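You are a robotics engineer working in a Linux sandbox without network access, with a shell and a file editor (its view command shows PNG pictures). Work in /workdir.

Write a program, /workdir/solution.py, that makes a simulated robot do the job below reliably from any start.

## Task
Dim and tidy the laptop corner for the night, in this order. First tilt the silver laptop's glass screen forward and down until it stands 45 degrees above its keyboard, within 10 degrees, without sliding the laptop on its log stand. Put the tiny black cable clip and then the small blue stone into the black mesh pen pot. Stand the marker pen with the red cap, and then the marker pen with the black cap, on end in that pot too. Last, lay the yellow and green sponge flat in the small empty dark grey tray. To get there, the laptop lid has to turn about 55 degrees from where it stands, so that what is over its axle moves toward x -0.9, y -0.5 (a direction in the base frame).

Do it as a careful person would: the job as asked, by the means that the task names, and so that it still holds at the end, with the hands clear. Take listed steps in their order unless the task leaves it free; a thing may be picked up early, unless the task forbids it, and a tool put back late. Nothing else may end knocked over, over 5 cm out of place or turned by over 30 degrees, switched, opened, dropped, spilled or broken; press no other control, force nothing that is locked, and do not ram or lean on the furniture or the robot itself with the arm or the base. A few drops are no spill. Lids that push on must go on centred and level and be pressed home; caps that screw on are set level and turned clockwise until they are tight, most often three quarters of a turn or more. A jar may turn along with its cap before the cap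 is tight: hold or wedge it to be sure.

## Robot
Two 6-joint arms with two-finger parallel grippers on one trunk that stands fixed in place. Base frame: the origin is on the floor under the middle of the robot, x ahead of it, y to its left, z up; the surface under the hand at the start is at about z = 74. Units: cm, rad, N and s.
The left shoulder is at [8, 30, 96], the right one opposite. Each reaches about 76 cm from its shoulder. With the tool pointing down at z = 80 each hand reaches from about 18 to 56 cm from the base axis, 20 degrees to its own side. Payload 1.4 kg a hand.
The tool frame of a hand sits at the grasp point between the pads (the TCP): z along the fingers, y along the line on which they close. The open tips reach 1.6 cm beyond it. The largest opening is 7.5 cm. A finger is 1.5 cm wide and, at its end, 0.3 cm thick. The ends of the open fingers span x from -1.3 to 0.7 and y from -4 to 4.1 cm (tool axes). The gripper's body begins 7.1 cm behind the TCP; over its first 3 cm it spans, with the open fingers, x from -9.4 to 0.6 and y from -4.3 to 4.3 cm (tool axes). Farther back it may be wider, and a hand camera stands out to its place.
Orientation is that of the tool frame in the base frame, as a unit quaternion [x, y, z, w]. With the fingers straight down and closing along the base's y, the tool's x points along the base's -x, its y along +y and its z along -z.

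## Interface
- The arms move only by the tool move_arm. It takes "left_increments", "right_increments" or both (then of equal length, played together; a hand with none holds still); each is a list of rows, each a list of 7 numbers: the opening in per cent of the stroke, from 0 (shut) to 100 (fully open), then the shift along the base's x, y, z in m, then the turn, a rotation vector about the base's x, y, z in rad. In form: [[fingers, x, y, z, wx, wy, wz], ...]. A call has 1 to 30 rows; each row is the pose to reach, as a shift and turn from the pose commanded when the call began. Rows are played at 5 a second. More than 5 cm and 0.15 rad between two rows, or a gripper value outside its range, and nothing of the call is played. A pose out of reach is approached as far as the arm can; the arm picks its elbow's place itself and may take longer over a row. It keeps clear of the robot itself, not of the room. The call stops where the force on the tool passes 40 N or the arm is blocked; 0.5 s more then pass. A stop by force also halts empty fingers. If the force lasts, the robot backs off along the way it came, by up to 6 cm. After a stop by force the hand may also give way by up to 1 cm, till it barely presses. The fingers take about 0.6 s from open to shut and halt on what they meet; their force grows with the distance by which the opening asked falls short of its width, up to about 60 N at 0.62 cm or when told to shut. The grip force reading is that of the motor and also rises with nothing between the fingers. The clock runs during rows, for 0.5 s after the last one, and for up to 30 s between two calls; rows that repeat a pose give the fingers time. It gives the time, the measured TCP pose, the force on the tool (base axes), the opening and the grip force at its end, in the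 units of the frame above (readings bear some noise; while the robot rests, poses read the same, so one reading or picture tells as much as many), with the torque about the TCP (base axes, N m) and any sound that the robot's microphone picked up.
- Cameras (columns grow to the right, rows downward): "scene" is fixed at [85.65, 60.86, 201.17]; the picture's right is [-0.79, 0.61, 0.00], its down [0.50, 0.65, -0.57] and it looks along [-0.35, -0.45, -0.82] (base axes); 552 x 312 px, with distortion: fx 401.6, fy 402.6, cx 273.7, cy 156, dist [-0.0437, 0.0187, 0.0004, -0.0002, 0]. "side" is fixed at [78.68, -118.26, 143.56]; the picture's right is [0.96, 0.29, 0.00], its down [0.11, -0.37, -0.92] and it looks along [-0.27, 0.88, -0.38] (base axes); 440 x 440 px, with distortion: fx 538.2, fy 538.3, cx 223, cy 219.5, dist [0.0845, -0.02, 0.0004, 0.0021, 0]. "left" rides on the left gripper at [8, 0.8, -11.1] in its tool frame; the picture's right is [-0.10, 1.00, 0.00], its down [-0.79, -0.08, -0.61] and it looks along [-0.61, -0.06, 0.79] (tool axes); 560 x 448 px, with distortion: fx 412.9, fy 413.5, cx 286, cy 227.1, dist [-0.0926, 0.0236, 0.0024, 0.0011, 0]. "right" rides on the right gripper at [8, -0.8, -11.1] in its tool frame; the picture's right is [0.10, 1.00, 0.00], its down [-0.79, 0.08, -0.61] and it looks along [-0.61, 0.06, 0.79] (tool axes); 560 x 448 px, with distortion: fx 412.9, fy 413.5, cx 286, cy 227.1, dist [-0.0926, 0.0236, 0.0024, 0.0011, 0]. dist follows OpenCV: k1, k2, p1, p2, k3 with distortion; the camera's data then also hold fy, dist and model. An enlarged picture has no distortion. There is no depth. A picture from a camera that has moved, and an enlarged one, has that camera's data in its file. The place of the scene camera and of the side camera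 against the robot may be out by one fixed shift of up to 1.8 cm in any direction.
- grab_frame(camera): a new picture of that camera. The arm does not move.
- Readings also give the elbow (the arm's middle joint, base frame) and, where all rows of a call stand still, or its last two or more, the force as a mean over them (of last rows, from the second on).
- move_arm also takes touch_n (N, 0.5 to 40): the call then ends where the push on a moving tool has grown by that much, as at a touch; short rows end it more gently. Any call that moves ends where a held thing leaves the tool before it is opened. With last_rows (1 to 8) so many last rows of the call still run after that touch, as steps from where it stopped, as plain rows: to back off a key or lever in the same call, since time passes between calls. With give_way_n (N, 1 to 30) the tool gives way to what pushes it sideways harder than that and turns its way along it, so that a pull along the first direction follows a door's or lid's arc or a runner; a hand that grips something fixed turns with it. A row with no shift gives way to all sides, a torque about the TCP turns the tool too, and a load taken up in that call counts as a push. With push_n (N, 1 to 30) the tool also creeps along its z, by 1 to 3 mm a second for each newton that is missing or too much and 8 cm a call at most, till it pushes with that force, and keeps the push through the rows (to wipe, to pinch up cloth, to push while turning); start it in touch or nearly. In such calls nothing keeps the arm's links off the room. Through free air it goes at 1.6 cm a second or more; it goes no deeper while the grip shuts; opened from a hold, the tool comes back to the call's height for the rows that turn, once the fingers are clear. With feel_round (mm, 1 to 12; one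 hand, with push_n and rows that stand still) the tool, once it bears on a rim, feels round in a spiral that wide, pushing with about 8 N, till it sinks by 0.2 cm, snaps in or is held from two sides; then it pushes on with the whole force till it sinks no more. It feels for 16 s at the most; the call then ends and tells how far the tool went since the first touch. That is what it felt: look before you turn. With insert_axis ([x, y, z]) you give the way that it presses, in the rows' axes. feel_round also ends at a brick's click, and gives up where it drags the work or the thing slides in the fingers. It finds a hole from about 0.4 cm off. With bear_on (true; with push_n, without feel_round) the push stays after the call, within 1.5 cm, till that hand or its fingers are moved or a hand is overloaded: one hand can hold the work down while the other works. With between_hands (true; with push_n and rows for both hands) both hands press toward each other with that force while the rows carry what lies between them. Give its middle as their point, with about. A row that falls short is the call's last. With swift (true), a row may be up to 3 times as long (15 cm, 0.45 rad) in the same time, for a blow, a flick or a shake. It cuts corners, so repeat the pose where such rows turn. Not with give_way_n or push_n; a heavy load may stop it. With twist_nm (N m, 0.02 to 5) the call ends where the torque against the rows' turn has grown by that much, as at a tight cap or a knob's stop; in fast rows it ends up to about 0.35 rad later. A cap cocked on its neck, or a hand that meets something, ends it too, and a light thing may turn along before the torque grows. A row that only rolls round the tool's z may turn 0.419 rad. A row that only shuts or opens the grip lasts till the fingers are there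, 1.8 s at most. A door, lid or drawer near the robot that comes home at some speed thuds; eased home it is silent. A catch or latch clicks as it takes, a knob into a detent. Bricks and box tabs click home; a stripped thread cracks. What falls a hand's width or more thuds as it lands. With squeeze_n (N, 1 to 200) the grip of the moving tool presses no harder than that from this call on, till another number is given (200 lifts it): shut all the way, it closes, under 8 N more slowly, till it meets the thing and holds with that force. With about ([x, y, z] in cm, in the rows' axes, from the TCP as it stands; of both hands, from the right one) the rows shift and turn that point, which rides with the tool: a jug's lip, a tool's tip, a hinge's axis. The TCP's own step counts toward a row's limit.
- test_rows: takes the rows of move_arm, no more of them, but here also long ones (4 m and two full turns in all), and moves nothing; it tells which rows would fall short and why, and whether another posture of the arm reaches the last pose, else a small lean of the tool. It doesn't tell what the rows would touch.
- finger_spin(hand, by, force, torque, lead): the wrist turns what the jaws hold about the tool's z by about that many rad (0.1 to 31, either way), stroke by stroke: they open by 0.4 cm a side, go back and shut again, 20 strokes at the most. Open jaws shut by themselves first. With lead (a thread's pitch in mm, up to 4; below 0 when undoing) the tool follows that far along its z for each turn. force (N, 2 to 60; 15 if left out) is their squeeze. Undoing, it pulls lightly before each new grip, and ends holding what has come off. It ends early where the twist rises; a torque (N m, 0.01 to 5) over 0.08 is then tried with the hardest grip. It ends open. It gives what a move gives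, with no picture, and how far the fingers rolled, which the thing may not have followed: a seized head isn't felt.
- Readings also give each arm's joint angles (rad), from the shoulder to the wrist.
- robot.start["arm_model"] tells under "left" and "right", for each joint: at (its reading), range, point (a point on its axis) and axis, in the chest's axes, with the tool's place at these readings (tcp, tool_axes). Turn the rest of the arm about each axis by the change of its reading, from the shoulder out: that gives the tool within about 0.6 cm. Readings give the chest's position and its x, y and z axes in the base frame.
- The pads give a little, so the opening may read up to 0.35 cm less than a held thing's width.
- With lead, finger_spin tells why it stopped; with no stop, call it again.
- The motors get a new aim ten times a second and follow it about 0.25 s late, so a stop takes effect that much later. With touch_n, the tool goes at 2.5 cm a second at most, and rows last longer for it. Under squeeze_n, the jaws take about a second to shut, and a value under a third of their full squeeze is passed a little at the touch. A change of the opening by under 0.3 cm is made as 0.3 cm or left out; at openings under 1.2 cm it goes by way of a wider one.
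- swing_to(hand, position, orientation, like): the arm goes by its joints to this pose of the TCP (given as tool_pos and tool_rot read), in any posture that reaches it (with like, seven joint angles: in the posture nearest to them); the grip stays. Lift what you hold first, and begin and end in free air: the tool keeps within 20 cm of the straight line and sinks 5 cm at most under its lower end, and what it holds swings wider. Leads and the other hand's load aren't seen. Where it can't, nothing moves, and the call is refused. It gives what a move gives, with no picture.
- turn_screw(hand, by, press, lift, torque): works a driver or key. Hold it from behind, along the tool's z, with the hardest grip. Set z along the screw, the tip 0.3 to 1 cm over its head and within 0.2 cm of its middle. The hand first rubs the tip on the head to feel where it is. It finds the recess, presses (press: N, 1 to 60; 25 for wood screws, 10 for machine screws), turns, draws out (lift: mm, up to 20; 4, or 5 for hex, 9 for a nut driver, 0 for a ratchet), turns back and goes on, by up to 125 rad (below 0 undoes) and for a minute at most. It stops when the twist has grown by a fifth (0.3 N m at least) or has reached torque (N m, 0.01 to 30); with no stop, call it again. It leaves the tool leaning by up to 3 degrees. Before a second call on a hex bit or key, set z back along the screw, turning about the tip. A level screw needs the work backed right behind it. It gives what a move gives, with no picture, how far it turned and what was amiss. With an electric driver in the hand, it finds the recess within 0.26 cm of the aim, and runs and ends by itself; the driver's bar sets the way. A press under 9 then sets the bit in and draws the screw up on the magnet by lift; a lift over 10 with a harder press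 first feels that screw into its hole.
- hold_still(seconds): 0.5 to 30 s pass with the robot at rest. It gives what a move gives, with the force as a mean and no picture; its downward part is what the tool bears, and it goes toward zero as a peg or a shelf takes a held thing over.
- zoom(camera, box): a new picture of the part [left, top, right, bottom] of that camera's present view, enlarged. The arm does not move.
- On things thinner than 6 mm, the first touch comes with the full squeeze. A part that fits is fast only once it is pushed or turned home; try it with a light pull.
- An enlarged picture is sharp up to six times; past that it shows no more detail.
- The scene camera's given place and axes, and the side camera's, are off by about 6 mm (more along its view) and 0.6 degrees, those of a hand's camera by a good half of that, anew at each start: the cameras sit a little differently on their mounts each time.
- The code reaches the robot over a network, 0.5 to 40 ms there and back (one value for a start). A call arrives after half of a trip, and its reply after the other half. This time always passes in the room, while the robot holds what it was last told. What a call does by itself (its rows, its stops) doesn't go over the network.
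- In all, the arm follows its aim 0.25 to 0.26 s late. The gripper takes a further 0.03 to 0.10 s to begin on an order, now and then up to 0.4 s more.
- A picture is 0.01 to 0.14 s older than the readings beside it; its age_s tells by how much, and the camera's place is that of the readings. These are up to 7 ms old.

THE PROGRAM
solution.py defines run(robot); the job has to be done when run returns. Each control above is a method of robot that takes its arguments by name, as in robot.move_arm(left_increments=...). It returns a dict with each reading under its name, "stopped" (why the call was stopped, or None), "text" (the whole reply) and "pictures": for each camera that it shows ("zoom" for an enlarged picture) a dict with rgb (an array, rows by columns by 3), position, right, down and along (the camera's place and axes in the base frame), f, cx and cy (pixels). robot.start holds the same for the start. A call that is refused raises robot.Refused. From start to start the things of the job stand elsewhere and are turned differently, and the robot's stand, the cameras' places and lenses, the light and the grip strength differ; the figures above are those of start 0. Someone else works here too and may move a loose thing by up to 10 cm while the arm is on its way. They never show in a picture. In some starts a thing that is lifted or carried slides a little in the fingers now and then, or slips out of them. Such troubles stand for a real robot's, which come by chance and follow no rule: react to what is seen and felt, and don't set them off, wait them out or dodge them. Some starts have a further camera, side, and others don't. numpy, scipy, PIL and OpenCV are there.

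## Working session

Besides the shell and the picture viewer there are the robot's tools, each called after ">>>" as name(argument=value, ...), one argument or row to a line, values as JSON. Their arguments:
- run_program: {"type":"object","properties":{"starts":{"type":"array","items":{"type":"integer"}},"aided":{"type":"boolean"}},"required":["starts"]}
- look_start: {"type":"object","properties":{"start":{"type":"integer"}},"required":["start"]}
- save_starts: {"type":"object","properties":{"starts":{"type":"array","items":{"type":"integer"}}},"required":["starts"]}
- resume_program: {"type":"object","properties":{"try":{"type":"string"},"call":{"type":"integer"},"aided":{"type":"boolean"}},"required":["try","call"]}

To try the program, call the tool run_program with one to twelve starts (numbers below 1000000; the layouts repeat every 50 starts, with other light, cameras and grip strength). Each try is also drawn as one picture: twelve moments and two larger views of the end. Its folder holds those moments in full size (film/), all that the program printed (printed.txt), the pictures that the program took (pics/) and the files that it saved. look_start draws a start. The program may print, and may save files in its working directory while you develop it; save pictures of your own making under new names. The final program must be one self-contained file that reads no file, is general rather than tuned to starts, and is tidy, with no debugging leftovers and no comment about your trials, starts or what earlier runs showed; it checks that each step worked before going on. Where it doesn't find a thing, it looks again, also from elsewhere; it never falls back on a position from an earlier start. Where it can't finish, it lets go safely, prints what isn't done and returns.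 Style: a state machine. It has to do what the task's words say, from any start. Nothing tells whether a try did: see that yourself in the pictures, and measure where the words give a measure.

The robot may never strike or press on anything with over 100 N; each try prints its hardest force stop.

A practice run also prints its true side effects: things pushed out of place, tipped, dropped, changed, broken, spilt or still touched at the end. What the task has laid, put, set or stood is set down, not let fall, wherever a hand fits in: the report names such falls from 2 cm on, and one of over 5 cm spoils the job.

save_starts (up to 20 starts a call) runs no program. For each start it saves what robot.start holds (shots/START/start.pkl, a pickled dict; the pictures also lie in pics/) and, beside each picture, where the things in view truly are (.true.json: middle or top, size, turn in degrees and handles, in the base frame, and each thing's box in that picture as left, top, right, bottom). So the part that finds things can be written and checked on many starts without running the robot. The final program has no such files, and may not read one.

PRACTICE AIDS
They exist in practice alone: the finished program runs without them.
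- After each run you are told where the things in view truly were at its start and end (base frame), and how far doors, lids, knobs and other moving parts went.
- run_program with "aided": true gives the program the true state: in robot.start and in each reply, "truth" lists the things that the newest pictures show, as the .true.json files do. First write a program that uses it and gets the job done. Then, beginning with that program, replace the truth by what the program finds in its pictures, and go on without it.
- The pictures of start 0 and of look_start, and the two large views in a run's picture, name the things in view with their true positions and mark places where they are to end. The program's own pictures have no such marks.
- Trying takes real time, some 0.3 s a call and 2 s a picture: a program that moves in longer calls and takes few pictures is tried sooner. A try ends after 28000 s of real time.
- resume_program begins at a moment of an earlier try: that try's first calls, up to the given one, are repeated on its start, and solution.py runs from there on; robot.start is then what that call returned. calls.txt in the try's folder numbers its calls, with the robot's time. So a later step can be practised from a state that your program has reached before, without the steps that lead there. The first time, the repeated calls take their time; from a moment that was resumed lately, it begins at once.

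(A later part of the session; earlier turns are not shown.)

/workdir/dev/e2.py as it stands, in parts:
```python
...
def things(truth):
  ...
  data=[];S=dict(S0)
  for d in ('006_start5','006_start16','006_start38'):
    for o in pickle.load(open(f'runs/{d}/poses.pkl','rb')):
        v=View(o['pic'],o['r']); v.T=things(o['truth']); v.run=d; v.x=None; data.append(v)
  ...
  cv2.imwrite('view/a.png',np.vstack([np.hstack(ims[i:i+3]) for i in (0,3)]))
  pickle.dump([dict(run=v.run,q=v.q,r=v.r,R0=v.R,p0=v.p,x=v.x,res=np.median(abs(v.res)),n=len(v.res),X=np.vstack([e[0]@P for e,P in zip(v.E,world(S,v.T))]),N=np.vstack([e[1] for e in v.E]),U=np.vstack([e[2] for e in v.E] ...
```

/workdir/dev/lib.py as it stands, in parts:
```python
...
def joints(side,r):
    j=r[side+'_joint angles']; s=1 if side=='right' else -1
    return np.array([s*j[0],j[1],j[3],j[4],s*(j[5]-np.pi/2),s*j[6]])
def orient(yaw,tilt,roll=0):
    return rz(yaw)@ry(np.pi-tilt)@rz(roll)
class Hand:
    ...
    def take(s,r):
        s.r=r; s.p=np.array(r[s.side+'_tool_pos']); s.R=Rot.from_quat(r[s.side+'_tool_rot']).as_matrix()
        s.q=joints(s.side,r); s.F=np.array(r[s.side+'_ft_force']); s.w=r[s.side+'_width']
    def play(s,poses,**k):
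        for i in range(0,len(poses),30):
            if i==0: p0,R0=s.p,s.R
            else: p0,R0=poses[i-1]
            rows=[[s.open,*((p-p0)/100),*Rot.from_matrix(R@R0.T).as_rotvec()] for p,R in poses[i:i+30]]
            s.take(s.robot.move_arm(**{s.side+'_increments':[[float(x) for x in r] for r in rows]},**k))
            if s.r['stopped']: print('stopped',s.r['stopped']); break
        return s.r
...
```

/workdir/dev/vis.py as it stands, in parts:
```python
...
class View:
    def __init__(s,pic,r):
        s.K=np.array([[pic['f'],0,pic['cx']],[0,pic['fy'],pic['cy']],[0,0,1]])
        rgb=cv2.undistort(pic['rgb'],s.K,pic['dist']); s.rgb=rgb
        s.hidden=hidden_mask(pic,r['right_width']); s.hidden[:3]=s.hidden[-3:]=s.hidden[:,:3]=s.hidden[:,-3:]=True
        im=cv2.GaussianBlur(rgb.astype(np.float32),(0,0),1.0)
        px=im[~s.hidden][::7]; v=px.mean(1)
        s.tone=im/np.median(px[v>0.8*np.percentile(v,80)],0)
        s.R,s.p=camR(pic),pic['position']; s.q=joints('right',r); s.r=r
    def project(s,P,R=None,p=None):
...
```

>>> run_program(
  starts=[0],
  aided=true,
)

```text
start 0: the program ran to its end; ended at 70 s after 76 calls; force stops 0; side effects: none; picture: runs/008_start0/film.png
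truly, at the start (base frame, cm): laptop lid middle [59.0, 22.9, 95.8], turned to 100.1 degrees (shut 0.0, open 125.0); cable clip middle [33.7, -32.7, 75.1], turned 128.0 degrees; pen pot middle [57.4, -14.1, 78.9], turned 97.0 degrees; blue stone middle [41.6, -8.6, 75.2], turned 84.0 degrees; marker pen middle [46.5, -32.9, 74.9], turned -79.0 degrees; pen pot top [57.4, -14.1, 74.4], turned 97.0 degrees; marker pen middle [48.6, -14.6, 74.9], turned 90.0 degrees; sponge middle [33.1, -13.3, 75.6]; parts tray top [55.6, -32.6, 74.3], turned -84.0 degrees; laptop control key middle [39.7, 27.0, 84.2], slid to -0.0 (shut 0.0, open 0.2); laptop caps key middle [43.5, 29.2, 84.2], slid to -0.0 (shut 0.0, open 0.2); laptop shift key middle [42.1, 27.1, 84.2], slid to -0.0 (shut 0.0, open 0.2); laptop function key middle [40.8, 25.1, 84.2], slid to -0.0 (shut 0.0, open 0.2); laptop tab key middle [45.3, 30.2, 84.2], slid to -0.0 (shut 0.0, open 0.2); laptop a key middle [44.6, 27.3, 84.2], slid to -0.0 (shut 0.0, open 0.2); laptop q key middle [46.4, 28.3, 84.2], slid to -0.0 (shut 0.0, open 0.2)
truly, at the end (base frame, cm): laptop lid middle [50.2, 17.9, 92.5], turned to 43.7 degrees (shut 0.0, open 125.0); cable clip middle [33.7, -32.7, 75.1], turned 128.0 degrees; pen pot middle [57.4, -14.1, 78.9], turned 97.0 degrees; blue stone middle [41.6, -8.6, 75.2], turned 84.0 degrees; marker pen middle [46.5, -32.9, 74.9], turned -79.0 degrees; pen pot top [57.4, -14.1, 74.4], turned 97.0 degrees; marker pen middle [48.6, -14.6, 74.9], turned 90.0 degrees; sponge middle [33.1, -13.3, 75.6]; parts tray top [55.6, -32.6, 74.3], turned -84.0 degrees; parts tray middle [55.6, -32.6, 74.8], turned -84.0 degrees; laptop control key middle [39.7, 27.0, 84.2], slid to -0.0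 (shut 0.0, open 0.2); laptop function key middle [40.8, 25.1, 84.2], slid to -0.0 (shut 0.0, open 0.2); laptop shift key middle [42.1, 27.1, 84.2], slid to -0.0 (shut 0.0, open 0.2); laptop alt key middle [41.9, 23.2, 84.2], slid to -0.0 (shut 0.0, open 0.2); laptop caps key middle [43.5, 29.2, 84.2], slid to -0.0 (shut 0.0, open 0.2); midi keyboard low d key middle [67.6, -19.3, 79.4], turned to -0.0 degrees (shut 0.0, open 3.0)
truly, parts that move: laptop lid turns from 0 (shut) to 125 (open) degrees: 100.1 at the start, 43.7 to 100.1 on the way, 43.7 at the end; laptop control key slides from 0 (shut) to 2 (open) mm: -0 at the start, -0 to -0 on the way, -0 at the end; laptop caps key slides from 0 (shut) to 2 (open) mm: -0 at the start, -0 to -0 on the way, -0 at the end; laptop shift key slides from 0 (shut) to 2 (open) mm: -0 at the start, -0 to -0 on the way, -0 at the end; laptop function key slides from 0 (shut) to 2 (open) mm: -0 at the start, -0 to -0 on the way, -0 at the end; laptop tab key slides from 0 (shut) to 2 (open) mm: -0 at the start, -0 to -0 on the way, -0 at the end; laptop a key slides from 0 (shut) to 2 (open) mm: -0 at the start, -0 to -0 on the way, -0 at the end; laptop q key slides from 0 (shut) to 2 (open) mm: -0 at the start, -0 to -0 on the way, -0 at the end
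95 97.9 [57.3, 22.0, 84.7] [6.6 1.2 1.8] [0.79 0.44 0.91]
90 93.4 [57.3, 22.0, 84.7] [3.2 2.1 1. ] [0.85 0.46 0.96]
80 81.7 [57.3, 22.0, 84.7] [3.1 2.1 6.3] [0.3  0.09 1.08]
70 63.4 [57.3, 22.0, 84.7] [ 3.6 -0.6  4.7] [-0.84 -1.06 -1.59]
60 54.7 [57.3, 22.0, 84.7] [ 1.5  1.3 -0.6] [-0.7  -0.24 -1.43]
50 48.3 [57.3, 22.0, 84.7] [ 4.7 -0.3  2.8] [-0.2   0.31  0.01]
45 43.9 [57.3, 22.0, 84.7] [4.  0.7 2.6] [0.07 0.23 0.17]
[0, 0, -6] [ 0.28 -0.02  0.19] [ 0.   -0.05 -0.06] [ 0.   -0.04 -0.05] [ 0.06  0.04 -0.03]
[0, 0, -3] [0.15 0.02 0.24] [-0.15 -0.05 -0.02] [-0.18 -0.03 -0.04] [-0.05 -0.03 -0.06]
[0, 0, 3] [-0.15 -0.01 -0.79] [0.16 0.11 0.17] [0.16 0.09 0.15] [-0.1   0.02  0.05]
[0, 1, 0] [-0.08 -0.34 -0.01] [-0.1   0.1   0.13] [-0.05  0.09  0.14] [0.09 0.04 0.09]
[0, -0.3, 0] [0.05 0.19 0.  ] [-0.01 -0.02 -0.02] [ 0.01 -0.1   0.01] [-0.04 -0.05 -0.01]
[0.3, 0, 0] [-0.04 -0.01  0.05] [ 0.07 -0.03 -0.06] [ 0.02 -0.06 -0.03] [ 0.12 -0.02 -0.04]
[-0.3, 0, 0] [-0.09  0.02 -0.19] [-0.12 -0.08 -0.17] [0.13 0.01 0.01] [-0.12  0.04  0.04]
[0, 0, -0.3] [0.2  0.04 0.23] [-0.03  0.   -0.05] [-0.15 -0.03 -0.09] [-0.06  0.    0.05]
```

```bash
cd /workdir
python3 - <<'E'
import sys,glob; sys.path.insert(0,'/workdir/dev')
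from lib import *
out=pickle.load(open('runs/008_start0/lid.pkl','rb'))
ims=[o['pic']['rgb'] for o in out]+[o['side_pic']['rgb'] for o in out if 'side_pic' in o]
ims=[cv2.resize(i[:,:,::-1],(420,336)) for i in ims]
cv2.imwrite('view/a.png',np.vstack([np.hstack(ims[i:i+4]) for i in (0,4,8,12)]))
E
```

```text
(no output)
```

View /workdir/view/a.png

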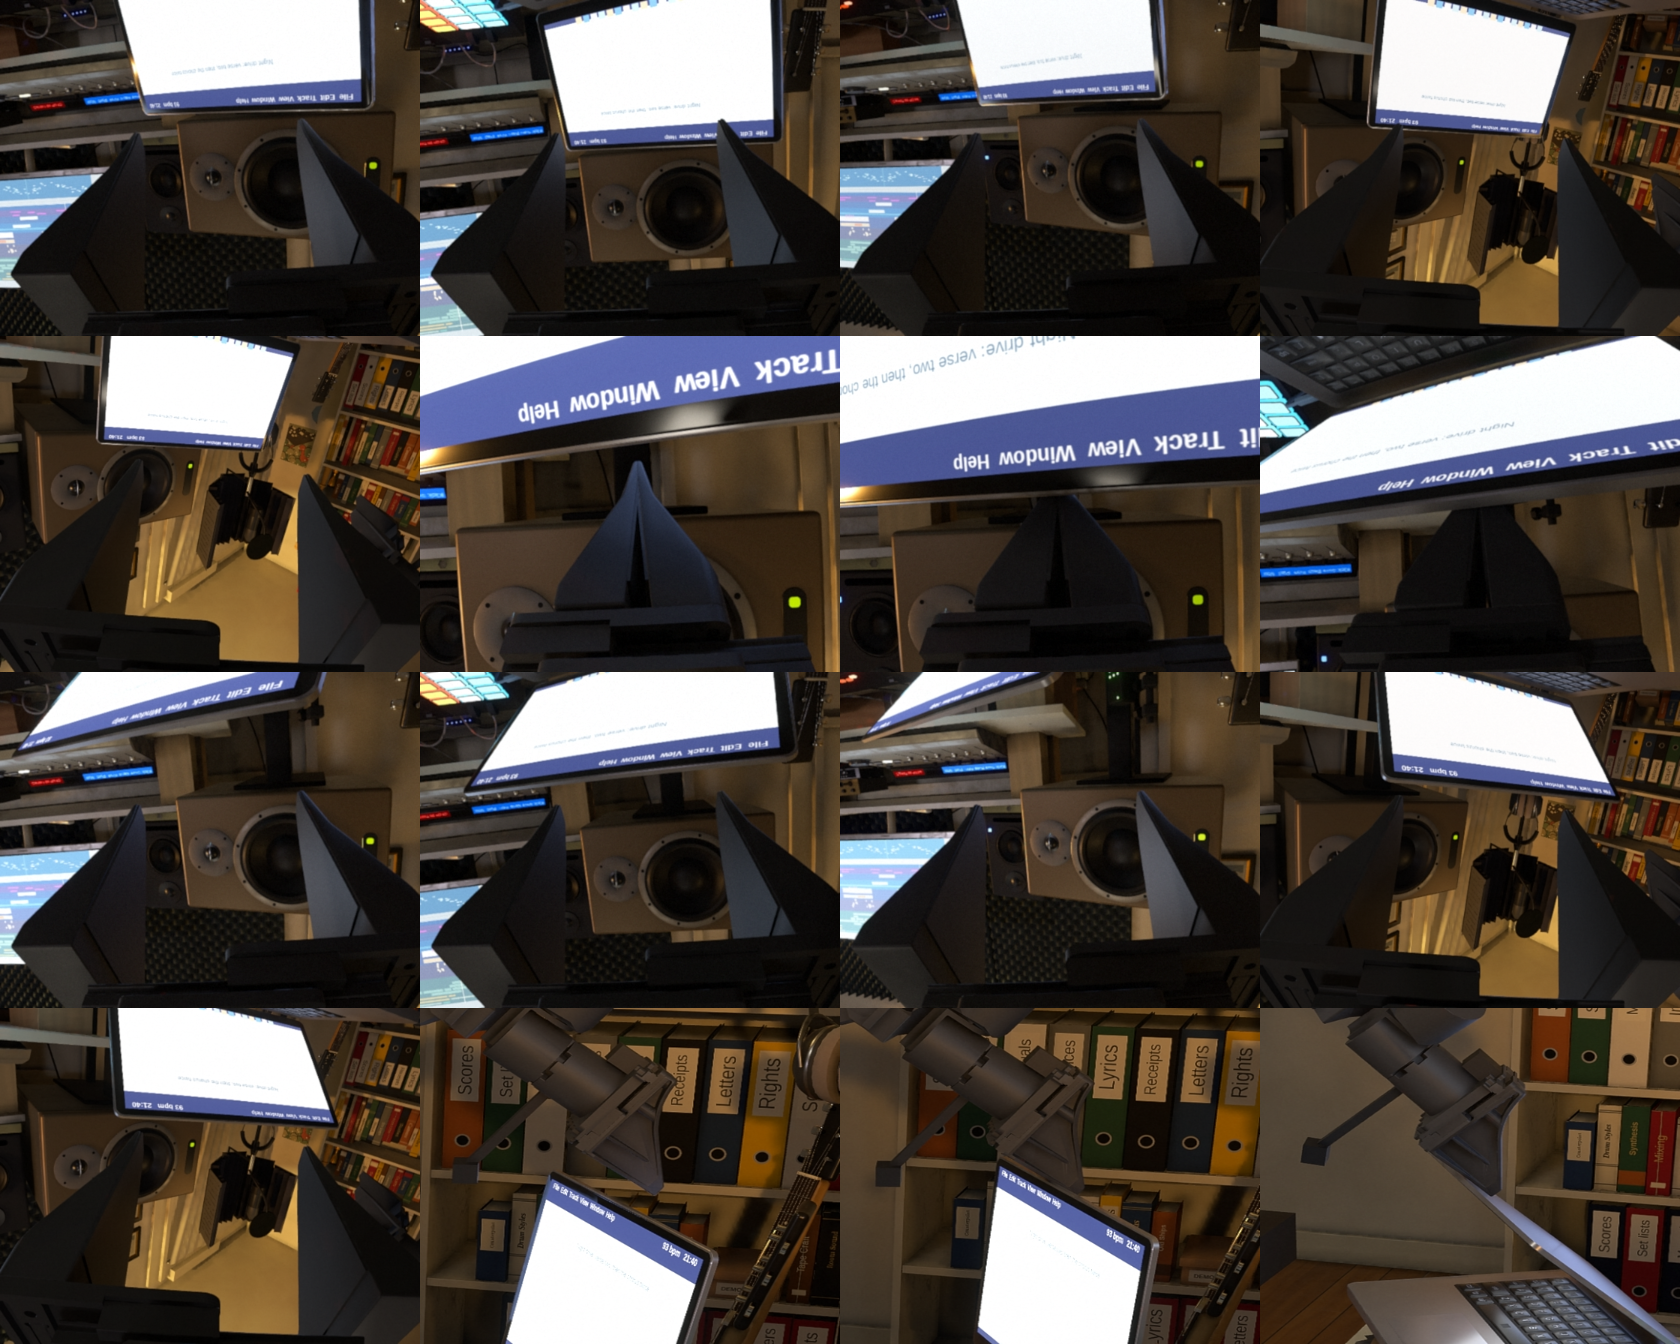

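```bash
cd /workdir; mkdir -p src
cat > build.sh <<'E'
#!/bin/sh
cd /workdir; cat src/p*.py > main.py; python3 -c "import ast;ast.parse(open('main.py').read())"
if [ "$1" = final ]; then cp main.py solution.py; else cp dev/wrap.py solution.py; fi
E
chmod +x build.sh; touch dev/wrap.py
cat > src/p1_geometry.py <<'E'
"""Dim and tidy the laptop corner for the night.

The left hand tilts the laptop's lid. The right hand then puts the clip and the stone into the
pen pot, stands the two markers in it and lays the sponge in the tray.

Things are found by fitting their outlines in the pictures of the hand cameras. All pictures are
adjusted together with the errors of the arms' joints, so the arms calibrate themselves as they
look. A state machine (class Job) runs the steps and checks each before it goes on.

Lengths are in cm, angles in rad; a pose is a 4 x 4 matrix in the base frame.
"""
from dataclasses import dataclass, field
from enum import Enum, auto
from itertools import product

import cv2
import numpy as np
from scipy.spatial.transform import Rotation

DEG = np.pi / 180
UP = np.array([0.0, 0.0, 1.0])
DESK = 74.0


# --------------------------------------------------------------------------------- geometry

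def turn(x=0.0, y=0.0, z=0.0):
    """The pose that turns by this rotation vector."""
    pose = np.eye(4)
    pose[:3, :3] = cv2.Rodrigues(np.array([x, y, z], float))[0]
    return pose


def shift(x=0.0, y=0.0, z=0.0):
    """The pose that shifts by this vector."""
    pose = np.eye(4)
    pose[:3, 3] = x, y, z
    return pose


def apply(pose, points):
    return np.asarray(points, float) @ pose[:3, :3].T + pose[:3, 3]


def invert(pose):
    back = np.eye(4)
    back[:3, :3] = pose[:3, :3].T
    back[:3, 3] = -pose[:3, 3] @ pose[:3, :3]
    return back


def placed(pose, point, at=(0, 0, 0)):
    """The pose with the same orientation whose local point `at` lies on `point`."""
    return shift(*(point - apply(pose, at))) @ pose


def difference(start, end):
    """The shift and the rotation vector, in base axes, that lead from one pose to another."""
    rotation = Rotation.from_matrix(end[:3, :3] @ start[:3, :3].T)
    return np.r_[end[:3, 3] - start[:3, 3], rotation.as_rotvec()]


def derivative(pose_of, values):
    """How a pose shifts and turns with each of the values that it depends on (6 x n)."""
    pose, step = pose_of(values), 1e-3
    columns = [difference(pose, pose_of(values + step * unit)) for unit in np.eye(len(values))]
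    return np.array(columns).T / step


def pointing(heading, tilt=0.0, roll=0.0):
    """Fingers down, then tilted toward a heading, then rolled about their own direction."""
    return turn(z=heading) @ turn(y=np.pi - tilt) @ turn(z=roll)


def slab(length, width, radius, bottom, top, x=0.0, steps=4):
    """The corner points of a box with rounded upright edges."""
    ring = [(x + sx * (length / 2 - radius) + radius * np.cos(angle),
             sy * (width / 2 - radius) + radius * np.sin(angle))
            for quarter, (sx, sy) in enumerate(((1, 1), (-1, 1), (-1, -1), (1, -1)))
            for angle in (quarter + np.linspace(0, 1, steps)) * np.pi / 2]
    return np.array([(*point, z) for z in (bottom, top) for point in ring])


def disc(radius, bottom, top):
    return slab(2 * radius, 2 * radius, radius, bottom, top, steps=8)


def rod(start, end, radius, height):
    """Points round both ends of a cylinder that lies along x."""
    angles = np.linspace(0, 2 * np.pi, 16, endpoint=False)
    return np.array([(x, radius * np.cos(a), height + radius * np.sin(a))
                     for x in (start, end) for a in angles])


E
cat > src/p2_arm.py <<'E'
# ------------------------------------------------------------------------------------- arms

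UPPER_ARM, FOREARM, WRIST, ELBOW_BEND = 26.4, 25.22, 7.39, 0.2402
WRIST_TO_TCP = np.array([4.36, 0.0, 16.65])
JOINT_LOW = np.array([-2.5, -1.45, 0.36, -1.49, -1.49, -2.03])
JOINT_HIGH = np.array([2.5, 2.0, 2.95, 1.49, 1.49, 2.03])
STROKE = 7.5
TIP = 1.6
# Sections through a finger in tool axes: z, x of its hollow edge, thickness. Its straight edge
# lies at FINGER_EDGE.
FINGER = ((TIP, -0.75, 0.3), (0.5, -1.7, 0.6), (-1.5, -3.4, 1.0), (-3.5, -5.5, 1.6),
          (-4.6, -7.2, 2.0), (-5.4, -9.7, 2.4), (-7.1, -9.7, 2.5))
FINGER_EDGE = 0.7

# How far an arm may be expected to differ from its readings.
JOINT_OFFSET = np.array([0.6, 0.6, 0.6, 2.5, 2.5, 2.5]) * DEG
JOINT_SAG = np.array([0.0, 0.005, 0.008, 0.03, 0.03, 0.0]) * DEG      # per cm of the hand's lever
JOINT_PLAY = 0.15 * DEG
BASE_SHIFT, MOUNT_TURN, MOUNT_SHIFT = 0.5, 0.4 * DEG, 0.4
ARM_ERRORS = 21


class Setback(Exception):
    """A step did not go as planned; the state machine decides what to do about it."""


class Arm:
    """One arm: its kinematics, corrected by the errors found so far, and its moves."""

    def __init__(self, robot, side):
        self.robot, self.side = robot, side
        self.sign = 1 if side == "right" else -1
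        self.base = np.array([6.0, -30.0 * self.sign, 96.0])
        self.errors = np.zeros(ARM_ERRORS)
        self.opening = STROKE
        self.read(robot.start)
        self.home = self.joints
        self.home_place = self.nominal(self.home)[:3, 3]
        picture = robot.start["pictures"][side]
        camera = shift(*picture["position"])
        axes = np.array([picture["right"], picture["down"], picture["along"]]).T
        camera[:3, :3] = Rotation.from_matrix(axes).as_matrix()
        self.mount = invert(self.nominal(self.home)) @ camera
        self.lens = np.array([[picture["f"], 0, picture["cx"]],
                              [0, picture.get("fy", picture["f"]), picture["cy"]], [0, 0, 1]])
        self.picture_size = picture["rgb"].shape[:2]
        self.base_shift = np.zeros(3)

    def read(self, reply):
        angles = reply[self.side + "_joint angles"]
        self.joints = np.array([self.sign * angles[0], angles[1], angles[3], angles[4],
                                self.sign * (angles[5] - np.pi / 2), self.sign * angles[6]])
        self.width = reply[self.side + "_width"]
        self.force = np.array(reply[self.side + "_ft_force"])

    def links(self, joints):
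        """The frames of the six joints by the drawing, from the shoulder out."""
        pan = shift(*self.base) @ turn(z=joints[0])
        shoulder = pan @ shift(x=2.0) @ turn(y=joints[1])
        elbow = shoulder @ shift(z=UPPER_ARM) @ turn(y=joints[2] - ELBOW_BEND)
        pitch = elbow @ shift(z=FOREARM) @ turn(y=joints[3] + ELBOW_BEND)
        yaw = pitch @ shift(z=WRIST) @ turn(x=joints[4])
        return pan, shoulder, elbow, pitch, yaw, yaw @ turn(z=joints[5])

    def nominal(self, joints):
        """The tool's pose by the drawing, as the robot reads it."""
        return self.links(joints)[-1] @ shift(*WRIST_TO_TCP)

    def slack(self, joints, errors):
        """By how much the joints truly differ from their readings."""
        links = self.links(joints)
        hand = apply(links[-1], (0, 0, 8))
        levers = np.zeros(6)
        for index, axis in ((1, 1), (2, 1), (3, 1), (4, 0)):
            (ax, ay), (dx, dy) = links[index][:2, axis], hand[:2] - links[index][:2, 3]
            levers[index] = ay * dx - ax * dy
        return JOINT_OFFSET * errors[:6] + JOINT_SAG * levers * errors[6:12]

    def drift(self, errors):
        """The shift of the whole arm; its readings are about right in the home pose."""
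        home = self.nominal(self.home + self.slack(self.home, errors))[:3, 3]
        return self.home_place - home + BASE_SHIFT * errors[12:15]

    def calibrate(self, errors):
        self.errors, self.base_shift = errors, self.drift(errors)

    def tool(self, joints=None, play=0.0, errors=None):
        """The tool's true pose at these readings (the present ones if none are given)."""
        joints = self.joints if joints is None else joints
        drift = self.base_shift if errors is None else self.drift(errors)
        slack = self.slack(joints, self.errors if errors is None else errors)
        return shift(*drift) @ self.nominal(joints + slack + JOINT_PLAY * play)

    def camera_mount(self, errors=None):
        """The camera's true pose in tool axes."""
        errors = self.errors if errors is None else errors
        return shift(*MOUNT_SHIFT * errors[18:21]) @ self.mount @ turn(*MOUNT_TURN * errors[15:18])

    def solve(self, pose):
        """The readings at which the tool truly has this pose, or None if it is out of reach."""
        wrist = apply(pose, -WRIST_TO_TCP) - self.base - self.base_shift
        pan = np.arctan2(wrist[1], wrist[0])
        axes = turn(z=-pan) @ pose
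        pitch = np.arctan2(axes[0, 2], axes[2, 2]) % (2 * np.pi)
        out = np.hypot(wrist[0], wrist[1]) - 2.0 - WRIST * np.sin(pitch)
        high = wrist[2] - WRIST * np.cos(pitch)
        cosine = (out ** 2 + high ** 2 - UPPER_ARM ** 2 - FOREARM ** 2) / (2 * UPPER_ARM * FOREARM)
        if abs(cosine) > 1:
            return None
        bend = np.arccos(cosine)
        lift = np.arctan2(out, high) - np.arctan2(FOREARM * np.sin(bend), UPPER_ARM + FOREARM * cosine)
        joints = np.array([pan, lift, bend + ELBOW_BEND, pitch - lift - bend - ELBOW_BEND,
                           -np.arcsin(np.clip(axes[1, 2], -1, 1)), np.arctan2(axes[1, 0], axes[1, 1])])
        if np.any(joints < JOINT_LOW - 0.15) or np.any(joints > JOINT_HIGH + 0.15):
            return None
        joints = joints - self.slack(joints, self.errors)
        return joints if np.all(joints > JOINT_LOW) and np.all(joints < JOINT_HIGH) else None

    def straight(self, start, end):
        """The joint path of a straight move between two poses, or None if it is out of reach."""
        step = difference(start, end)
        count = int(max(np.linalg.norm(step[:3]) / 2.5, np.linalg.norm(step[3:]) / 0.1)) + 1
        path = [self.solve(placed(turn(*t * step[3:]) @ start, start[:3, 3] + t * step[:3]))
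                for t in np.arange(1, count + 1) / count]
        return None if any(joints is None for joints in path) else path

    def subdivide(self, start, path, pace):
        """The joint path in steps that move the tool by no more than `pace` each."""
        steps = []
        for end in path:
            probes = [self.nominal(start + t * (end - start)) for t in np.linspace(0, 1, 5)]
            moves = np.array([difference(a, b) for a, b in zip(probes, probes[1:])]) * 4
            count = int(max(np.linalg.norm(moves[:, :3], axis=1).max() / pace,
                            np.linalg.norm(moves[:, 3:], axis=1).max() / 0.12)) + 1
            steps += [start + (end - start) * k / count for k in range(1, count + 1)]
            start = end
        return steps

    def play(self, poses, **options):
        """One call of move_arm through these poses of the drawing. Gives why it stopped, if so."""
        here = self.nominal(self.joints)
        rows = [[100 * self.opening / STROKE, *difference(here, pose) * [.01, .01, .01, 1, 1, 1]]
                for pose in poses]
        reply = self.robot.move_arm(**{self.side + "_increments": np.array(rows).tolist()}, **options)
        self.read(reply)
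        return reply["stopped"]

    def follow(self, path, pace=3.5, **options):
        """Moves along a joint path. Gives why it stopped, if it did."""
        while path:
            steps = self.subdivide(self.joints, path, pace)
            stopped = self.play([self.nominal(joints) for joints in steps[:30]], **options)
            if stopped:
                return stopped
            path = steps[30:]
        return None

    def grip(self, opening, **options):
        self.opening = float(np.clip(opening, 0, STROKE))
        return self.play([self.nominal(self.joints)] * 4, **options)


E
cat > src/p3_vision.py <<'E'
# ----------------------------------------------------------------------------------- things

@dataclass(frozen=True, eq=False)
class Kind:
    """What a thing looks like: convex parts in its own axes, each with the name of its colour."""
    name: str
    parts: tuple
    size: tuple
    yaws: int = 1                    # how many directions are tried in a search ...
    period: float = np.pi            # ... over this angle
    fit: float = 0.6                 # the share of its outline that has to show


MARKER_AXIS, MARKER_END = 0.9, 6.72
POT_RADIUS, POT_WALL, POT_FLOOR, POT_HEIGHT = 4.05, 0.35, 0.4, 9.8
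TRAY_FLOOR = 0.3
LID_LENGTH, LID_WIDTH, HINGE_HEIGHT = 22.2, 31.5, 84.7


def marker_kind(name, colour):
    parts = ((rod(1.95, 6.66, 0.95, MARKER_AXIS), colour),
             (rod(-MARKER_END, -6.03, 0.84, MARKER_AXIS), colour),
             (rod(-6.03, 1.95, 0.86, MARKER_AXIS), None))
    return Kind(name, parts, (13.5, 1.9, 1.85), yaws=36, period=2 * np.pi)


CLIP = Kind("cable clip", ((slab(2.2, 1.6, 0.3, 0.1, 1.15), "black"),
                           (slab(0.6, 1.4, 0.2, 1.15, 2.25, x=0.8), "black")),
            (2.2, 1.6, 2.3), yaws=12, period=2 * np.pi)
STONE = Kind("blue stone", ((slab(3.2, 2.55, 1.25, 0.2, 2.0), "blue"),), (3.4, 2.8, 2.4), yaws=6)
RED_MARKER = marker_kind("marker with the red cap", "red")
BLACK_MARKER = marker_kind("marker with the black cap", "black")
SPONGE = Kind("sponge", ((slab(9.5, 6.5, 0.8, 0.1, 3.0), "sponge"),), (9.5, 6.5, 3.2), yaws=12)
TRAY = Kind("tray", ((slab(12.9, 8.4, 0.75, 0.1, 1.4), "grey"),), (12.9, 8.4, 1.5), yaws=18)
POT = Kind("pen pot", ((disc(POT_RADIUS, 0.0, 0.9), "grey"), (disc(POT_RADIUS, 9.2, POT_HEIGHT), "rim")),
           (8.1, 8.1, POT_HEIGHT))
# The lid's axes: x from the hinge to the top edge, y along the hinge, z out of its back.
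LID = Kind("laptop lid", ((np.array([(x, y, 0.0) for x in (2.0, 19.5) for y in (-14.5, 14.5)]), "glow"),),
           (LID_LENGTH, LID_WIDTH, 0.5))
DESK_KINDS = (SPONGE, RED_MARKER, TRAY, POT, BLACK_MARKER, STONE, CLIP)
ON_DESK = np.array([30.0, 30.0, 0.03, 1.0, 1e-3])


def thing_pose(state):
    """A thing's pose from its x, y, z, its yaw and the angle by which its x axis is raised."""
    return shift(*state[:3]) @ turn(z=state[3]) @ turn(y=-state[4])


@dataclass(eq=False)
class Thing:
    """A thing at one place. When it has moved, a new Thing takes over."""
    kind: Kind
    state: np.ndarray
    leeway: np.ndarray = field(default_factory=lambda: ON_DESK)

    def __post_init__(self):
        self.state = np.array(self.state, float)
        self.expected = self.state.copy()

    @property
    def pose(self):
        return thing_pose(self.state)

    def distance(self, other):
        return np.linalg.norm(self.state[:2] - other.state[:2])


@dataclass
class Outline:
    """Points of a thing, in its axes, with the edges that a picture shows for them."""
    points: np.ndarray
    normals: np.ndarray
    pixels: np.ndarray
    shown: float                     # the share of the outline that is in view
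    count: int                       # how many points that is


# --------------------------------------------------------------------------------- pictures

CELL = 0.3
MAP_X, MAP_Y = np.meshgrid(np.arange(12, 78, CELL), np.arange(-66, 14, CELL))


def ramp(values, low, high):
    return np.clip((values - low) / (high - low), 0, 1).astype(np.float32)


def sample(image, pixels, outside=0):
    """The image's values at these pixels (an array of any shape that ends in column, row)."""
    flat = np.clip(pixels.reshape(len(pixels), -1, 2), -9, 9999).astype(np.float32)
    values = cv2.remap(image, flat[..., 0], flat[..., 1], cv2.INTER_LINEAR, borderValue=outside)
    return values.reshape(pixels.shape[:-1])


def hull(pixels):
    return cv2.convexHull(np.clip(pixels, -5000, 5000).astype(np.float32))


def project(lens, camera, points):
    local = apply(invert(camera), points)
    return local[..., :2] / np.maximum(local[..., 2:], 1.0) * lens.diagonal()[:2] + lens[:2, 2]


def hand_mask(arm, load=(), margin=14):
    """The pixels that the hand and its load (convex parts in tool axes) may hide."""
    parts = [[(x, side * (arm.width / 2 + y), z) for z, edge, thick in pair
              for x in (edge, FINGER_EDGE) for y in (0, thick)]
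             for side in (-1, 1) for pair in zip(FINGER, FINGER[1:])]
    parts.append(list(product((-9.7, FINGER_EDGE), (-6, 6), (-5.9, -8))))
    mask = np.zeros(arm.picture_size, np.uint8)
    for part in (*parts, *load):
        cv2.fillConvexPoly(mask, hull(project(arm.lens, arm.camera_mount(), part)).astype(np.int32), 1)
    mask = cv2.dilate(mask, cv2.getStructuringElement(cv2.MORPH_ELLIPSE, (2 * margin + 1,) * 2))
    mask[:3] = mask[-3:] = mask[:, :3] = mask[:, -3:] = 1
    return mask.astype(np.float32)


class View:
    """A picture of a hand's camera, with its colours taken relative to the desk's."""

    def __init__(self, arm, picture, load=()):
        self.arm, self.joints, self.width = arm, arm.joints, arm.width
        self.play = np.zeros(6)
        self.outlines = {}
        self.camera = self.locate(np.r_[arm.errors, self.play])
        self.motion = derivative(self.locate, np.r_[arm.errors, self.play])
        self.hidden = hand_mask(arm, load)
        rgb = cv2.undistort(picture["rgb"], arm.lens, np.array(picture.get("dist", np.zeros(5)), float))
        self.rgb = cv2.GaussianBlur(rgb, (0, 0), 1.0)
        self.desk_colour = self.find_desk_colour()
        self.maps = {}

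    def locate(self, values):
        errors, play = values[:ARM_ERRORS], values[ARM_ERRORS:]
        return self.arm.tool(self.joints, play, errors) @ self.arm.camera_mount(errors)

    def project(self, points):
        return project(self.arm.lens, self.camera, points)

    def find_desk_colour(self):
        rows, columns = np.nonzero(self.hidden[::4, ::4] == 0)
        rays = np.c_[4 * columns, 4 * rows, np.ones(len(rows))] @ np.linalg.inv(self.arm.lens).T
        rays = rays @ self.camera[:3, :3].T
        spots = self.camera[:3, 3] + rays * (DESK - self.camera[2, 3]) / np.minimum(rays[:, 2:], -0.01)
        on_desk = (spots[:, 0] > 18) & (spots[:, 0] < 64) & (np.abs(spots[:, 1] + 25) < 32)
        if on_desk.sum() < 300:
            return np.array([140.0, 138.0, 128.0])
        colours = self.rgb[4 * rows[on_desk], 4 * columns[on_desk]].astype(float)
        brightness = colours[:, 2]
        return np.median(colours[brightness >= 0.8 * np.percentile(brightness, 80)], axis=0) + 1

    def map(self, name):
        """For each pixel, from 0 to 1, how well it has the named colour."""
        if name not in self.maps:
            red, green, blue = cv2.split((self.rgb / self.desk_colour + 0.02).astype(np.float32))
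            recipes = {
                "shade": lambda: blue,
                "gloom": lambda: 1 - self.rgb.min(axis=2).astype(np.float32) / 255,
                "glow": lambda: ramp(self.rgb.min(axis=2), 170, 220),
                "red": lambda: ramp(red / green, 1.4, 1.9) * ramp(green / blue, 1.6, 1.3) * ramp(red, .2, .35),
                "sponge": lambda: ramp(green / blue, 1.15, 1.35) * ramp(red / green, 1.55, 1.35) * ramp(blue, .6, .45),
                "grey": lambda: ramp(np.maximum(red, green), .68, .5) * ramp(green / blue, 1.45, 1.25),
                "black": lambda: ramp(np.maximum(red, green), .55, .35) * ramp(green / blue, 1.45, 1.25),
                "blue": lambda: ramp(green, .65, .45) * ramp(blue / red, 1.0, 1.25),
                "desk": lambda: ramp(blue, .42, .58) * ramp(blue, 1.5, 1.3) * ramp(red / blue, 1.6, 1.35),
            }
            self.maps[name] = recipes[name]()
        return self.maps[name]

    def from_above(self, image, height, outside=0):
        """The image laid on a level plane, in the cells of the desk's map."""
        cells = np.dstack([MAP_X, MAP_Y, np.full(MAP_X.shape, height)])
        return sample(image, self.project(cells), outside)

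    def outline(self, kind, pose, reach):
        """Looks for an edge within `reach` pixels of each of many points round a thing."""
        projected = [self.project(apply(pose, points)) for points, _ in kind.parts]
        hulls = [hull(pixels) for pixels in projected]
        points, tangents = [], []
        for index, ((corners, colour), pixels) in enumerate(zip(kind.parts, projected)):
            if colour is None:
                continue
            start = cv2.convexHull(pixels.astype(np.float32), returnPoints=False)[:, 0]
            end = np.roll(start, -1)
            sides = pixels[end] - pixels[start]
            lengths = np.linalg.norm(sides, axis=1) + 1e-6
            way = np.r_[0, np.cumsum(lengths)]
            count = int(np.clip(way[-1] / 5, 12, 48))
            spots = (np.arange(count) + 0.5) * way[-1] / count
            side = np.searchsorted(way, spots) - 1
            share = ((spots - way[side]) / lengths[side])[:, None]
            ring = corners[start[side]] * (1 - share) + corners[end[side]] * share
            bare = [all(cv2.pointPolygonTest(other, tuple(pixel), True) < 1.5
                        for other in hulls[:index] + hulls[index + 1:])
                    for pixel in self.project(apply(pose, ring))]
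            points.append(ring[bare])
            tangents.append((sides[side] / lengths[side, None])[bare])
        points, tangents = np.vstack(points), np.vstack(tangents)
        if len(points) == 0:
            return Outline(points, tangents, tangents, 0.0, 0)
        pixels, normals = self.project(apply(pose, points)), tangents[:, ::-1] * [1, -1]
        offsets, found, shown = self.edges("gloom" if kind is LID else "shade", pixels, normals, reach)
        pixels = pixels + offsets[:, None] * normals
        return Outline(points[found], normals[found], pixels[found], shown.mean(), shown.sum())

    def edges(self, cue, pixels, normals, reach):
        """Along each normal: where the cue rises most, whether that is an edge, whether in view."""
        across = np.arange(-reach - 3, reach + 3.1, 0.5)
        along = np.arange(-2, 3)[:, None] * (normals[:, ::-1] * [1, -1])[:, None, None]
        grid = pixels[:, None, None] + across[:, None, None] * normals[:, None, None] + along
        profile = sample(self.map(cue), grid).mean(axis=2)
        hidden = sample(self.hidden, grid, outside=1).max(axis=2) > 0
        inner, outer, across = profile[:, :-8], profile[:, 8:], across[4:-4]
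        rise = (outer - inner) * (inner < 0.55) * ~(hidden[:, :-8] | hidden[:, 8:])
        best = np.argmax(rise * (1 - 0.5 * (across / (reach + 1)) ** 2), axis=1)
        inside = np.clip(best, 1, len(across) - 2)
        before, peak, after = (rise[np.arange(len(best)), inside + k] for k in (-1, 0, 1))
        fraction = np.clip(0.5 * (before - after) / np.minimum(before - 2 * peak + after, -1e-6), -1, 1)
        middle = hidden.shape[1] // 2
        shown = ~hidden[:, middle - 6:middle + 7].any(axis=1)
        return across[inside] + 0.5 * fraction, (peak > 0.13) & (best == inside) & shown, shown

    def misfit(self, outline, pose):
        """How many pixels each point lies off its edge, and how that grows as the point shifts."""
        points = apply(pose, outline.points)
        local = apply(invert(self.camera), points)
        scaled = outline.normals * self.arm.lens.diagonal()[:2]
        slope = np.c_[scaled, -(scaled * local[:, :2]).sum(axis=1) / local[:, 2]] / local[:, 2:]
        errors = ((self.project(points) - outline.pixels) * outline.normals).sum(axis=1)
        return errors, slope @ self.camera[:3, :3].T, points

    def refine(self, thing, reaches, leeway):
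        """Moves a thing, within a leeway round where it is, till its outline fits this picture."""
        start = thing.state.copy()
        for reach in reaches:
            outline = self.outline(thing.kind, thing.pose, reach)
            if len(outline.points) < 6:
                return
            motion = derivative(thing_pose, thing.state)
            for _ in range(3):
                errors, slope, points = self.misfit(outline, thing.pose)
                rows = np.c_[slope, np.cross(points - thing.state[:3], slope)] @ motion
                weighted = rows.T / (1 + (errors / max(reach / 3, 1)) ** 2) / EDGE_NOISE ** 2
                thing.state -= np.linalg.solve(weighted @ rows + np.diag(leeway ** -2.0),
                                               weighted @ errors + (thing.state - start) / leeway ** 2)

    def match(self, thing):
        """The share of a thing's outline in view, and how well edges and colours agree there."""
        outline = self.outline(thing.kind, thing.pose, 4)
        if outline.count < 8:
            return 0.0, 0.0
        errors = self.misfit(outline, thing.pose)[0]
        scale = self.arm.lens[0, 0] / np.linalg.norm(thing.state[:3] - self.camera[:3, 3])
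        support = np.exp(-(errors / max(0.13 * scale, 2.0)) ** 4).sum() / outline.count
        agreement = 1.0
        for points, colour in thing.kind.parts:
            if colour in (None, "rim"):
                continue
            pixels = self.project(apply(thing.pose, points))
            inner = pixels.mean(axis=0) + np.array([.2, .4, .6])[:, None, None] * (pixels - pixels.mean(axis=0))
            shown = sample(self.hidden, inner, outside=1) == 0
            if shown.mean() > 0.3:
                agreement = min(agreement, sample(self.map(colour), inner)[shown].mean())
        return outline.shown, support * min(1.0, agreement / 0.6)

    def search(self, kind, most=3):
        """The places on the desk where this picture shows a thing of this kind, the best first."""
        body, colour = kind.parts[0]
        height = DESK + body[:, 2].mean()
        evidence = self.from_above((2 * self.map(colour) - 1) * (1 - self.hidden), height)
        yaws = np.arange(kind.yaws) * kind.period / kind.yaws
        scores = np.array([cv2.filter2D(evidence, -1, footprint(kind, yaw), borderType=cv2.BORDER_CONSTANT)
                           for yaw in yaws])
        best, finds = scores.max(axis=0), []
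        for _ in range(most):
            cell = np.unravel_index(best.argmax(), best.shape)
            if best[cell] < 0.4:
                break
            best[np.hypot(MAP_X - MAP_X[cell], MAP_Y - MAP_Y[cell]) < 0.6 * kind.size[1] + 1] = 0
            yaw = yaws[scores[:, cell[0], cell[1]].argmax()]
            seeds = yaw + np.arange(0, kind.period - 0.1, np.pi / 2 if kind is CLIP else np.pi)
            options = []
            for seed in seeds:
                thing = Thing(kind, (MAP_X[cell], MAP_Y[cell], DESK, seed, 0))
                self.refine(thing, (10, 7, 4), np.array([1.0, 1.0, 0.6, 0.4, 1e-3]))
                shown, quality = self.match(thing)
                options.append((quality * min(1.0, shown + 0.3), thing))
            finds.append(max(options, key=lambda option: option[0]))
        return sorted((find for find in finds if find[0] > kind.fit), key=lambda find: -find[0])


EDGE_NOISE = 2.0


def footprint(kind, yaw):
    """A filter that gives 1 where a thing's coloured parts lie on the map with bare desk round them."""
    half = int((max(kind.size[:2]) * 0.62 + 1.5) / CELL)
    kernel = np.zeros((2 * half + 1,) * 2, np.float32)
    parts = kind.parts[:2] if kind in (RED_MARKER, BLACK_MARKER) else kind.parts[:1]
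    for (points, _), weight in zip(parts, (0.7, 0.3) if len(parts) > 1 else (1.0,)):
        inside = np.zeros(kernel.shape, np.uint8)
        corners = hull(apply(turn(z=yaw), points)[:, :2] / CELL + half)
        cv2.fillConvexPoly(inside, (corners * 16).astype(np.int32), 1, shift=4)
        distance = cv2.distanceTransform(1 - inside, cv2.DIST_L2, 3) * CELL
        ring = (distance > 0.5) & (distance < 1.3)
        kernel += weight * (inside / inside.sum() - ring / ring.sum()) / 2
    return kernel


E
./build.sh
cat > dev/t1.py <<'E'
import sys,pickle,time,json; sys.path[:0]=['/workdir','/workdir/dev']
from main import *
from e2 import things
np.set_printoptions(precision=2,suppress=True,linewidth=170)
class R: pass
NAMES={CLIP:'cable clip',STONE:'blue stone',RED_MARKER:'marker pen',BLACK_MARKER:'marker pen',SPONGE:'sponge',TRAY:'parts tray',POT:'pen pot'}
fits=pickle.load(open('dev/fits.pkl','rb')); k=0
good={K:[] for K in DESK_KINDS}; bad={K:[] for K in DESK_KINDS}; miss={K:[] for K in DESK_KINDS}; t0=time.time(); yawerr=[]
for d in ('006_start5','006_start16','006_start38'):
    rb=R(); rb.start=pickle.load(open(f'shots/{d.split("start")[1]}/start.pkl','rb')); arm=Arm(rb,'right')
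    for o in pickle.load(open(f'runs/{d}/poses.pkl','rb')):
        arm.read(o['r']); v=View(arm,o['pic']); x=fits[k]['x']; k+=1
        cam0=v.camera; true=shift(*x[3:])@placed(turn(*x[:3])@cam0,cam0[:3,3])
        T=things(o['truth'])
        for K in DESK_KINDS:
            tt=[t for t in T if t[0]==NAMES[K]]; t=tt[-1] if K is BLACK_MARKER else tt[0]
            th=Thing(K,(*t[1],DESK,t[2],0)); v.camera=true; shown,q=v.match(th); u=v.project(th.state[:3]); v.camera=cam0
            hit=False
            for sc,f in v.search(K):
                if np.linalg.norm(v.project(f.state[:3])-u)<12:
                    good[K].append(sc); hit=True
                    if K is CLIP: yawerr.append(int(np.degrees((f.state[3]-t[2]+np.pi)%(2*np.pi)-np.pi)))
                else: bad[K].append((k-1,round(sc,2),f.state[:2].round().tolist()))
            if not hit and shown>.8: miss[K].append((k-1,round(shown,2),round(q,2)))
for K in DESK_KINDS: print(K.name,len(good[K]),np.percentile(good[K],[5,25,50]),'\n  bad',str(bad[K][:8]).replace('np.float64',''),len(bad[K]),'\n  miss',str(miss[K][:8]).replace('np.float64',''),len(miss[K]))
print(yawerr,(time.time()-t0)/90)
E
OMP_NUM_THREADS=1 python3 dev/t1.py
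```

```text
sponge 50 [0.65 0.79 0.83] 
  bad [(9, (0.63), [38.0, -10.0]), (55, (0.62), [30.0, -8.0]), (74, (0.63), [37.0, -12.0])] 3 
  miss [(7, (1.0), (0.99)), (12, (0.83), (0.77)), (28, (0.83), (0.59)), (46, (0.92), (0.96)), (49, (1.0), (0.65))] 5
marker with the red cap 43 [0.64 0.68 0.75] 
  bad [(1, (0.68), [45.0, -33.0]), (9, (0.99), [45.0, -33.0]), (9, (0.99), [45.0, -33.0]), (13, (0.71), [45.0, -34.0]), (17, (0.81), [45.0, -34.0]), (24, (0.89), [45.0, -33.0]), (30, (0.81), [27.0, -36.0]), (36, (0.88), [28.0, -34.0])] 18 
  miss [(0, (0.9), (0.62)), (3, (1.0), (0.49)), (9, (0.85), (0.6)), (19, (1.0), (0.63)), (20, (1.0), (0.72)), (37, (1.0), (0.44)), (41, (0.83), (0.56)), (47, (1.0), (0.63))] 14
tray 36 [0.63 0.67 0.72] 
  bad [(31, (0.64), [55.0, -18.0]), (38, (0.68), [55.0, -17.0]), (51, (0.61), [56.0, -17.0]), (76, (0.64), [63.0, -20.0]), (85, (0.67), [63.0, -24.0])] 5 
  miss [(30, (1.0), (0.97)), (32, (1.0), (0.47)), (33, (0.81), (0.71)), (36, (0.83), (0.44)), (45, (0.9), (0.64)), (49, (0.81), (0.49)), (52, (1.0), (0.57)), (54, (0.81), (0.68))] 10
pen pot 18 [0.62 0.64 0.65] 
  bad [(10, (0.63), [50.0, -42.0]), (28, (0.67), [50.0, -43.0])] 2 
  miss [(11, (1.0), (0.48)), (19, (1.0), (0.55)), (40, (0.85), (0.64)), (41, (1.0), (0.49)), (79, (1.0), (0.34))] 5
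marker with the black cap 30 [0.62 0.65 0.71] 
  bad [(2, (0.63), [48.0, -21.0]), (23, (0.65), [48.0, -21.0]), (30, (0.77), [50.0, -12.0]), (37, (0.62), [52.0, -13.0]), (55, (0.75), [54.0, -20.0]), (56, (0.96), [50.0, -12.0]), (60, (0.68), [54.0, -24.0]), (64, (0.62), [55.0, -24.0])] 19 
  miss [(3, (1.0), (0.09)), (8, (1.0), (0.31)), (9, (1.0), (0.09)), (12, (1.0), (0.16)), (14, (1.0), (0.15)), (20, (1.0), (0.13)), (21, (1.0), (0.33)), (24, (1.0), (0.21))] 26
blue stone 47 [0.62 0.74 0.82] 
  bad [(80, (0.63), [56.0, -20.0])] 1 
  miss [(74, (1.0), (0.53)), (79, (1.0), (0.47)), (82, (0.91), (0.45)), (83, (1.0), (0.66))] 4
cable clip 76 [0.65 0.7  0.75] 
  bad [(0, (0.78), [42.0, 0.0]), (2, (0.6), [47.0, -15.0]), (3, (0.64), [47.0, -13.0]), (5, (0.68), [42.0, -2.0]), (7, (0.61), [47.0, -14.0]), (9, (0.79), [47.0, -14.0]), (9, (0.78), [47.0, -11.0]), (10, (0.6), [46.0, -15.0])] 52 
  miss [(62, (1.0), (0.45)), (63, (1.0), (0.26))] 2
[1, 178, -4, 3, 1, -23, -8, -2, -1, -3, 169, -3, -1, -5, -7, -5, -7, -5, -3, 5, 4, -7, 6, 3, 12, -174, 174, 4, 12, 4, 4, -4, -3, 8, 5, 10, 1, -177, -3, -38, 11, 4, 5, 8, 0, -171, -173, 11, 34, 15, 12, -164, 10, 36, -134, 0, 13, -157, 0, 6, 5, 29, 4, -165, 12, 31, -2, 7, 11, 11, 14, 6, -172, 12, 8, 26] 3.156062666575114
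```

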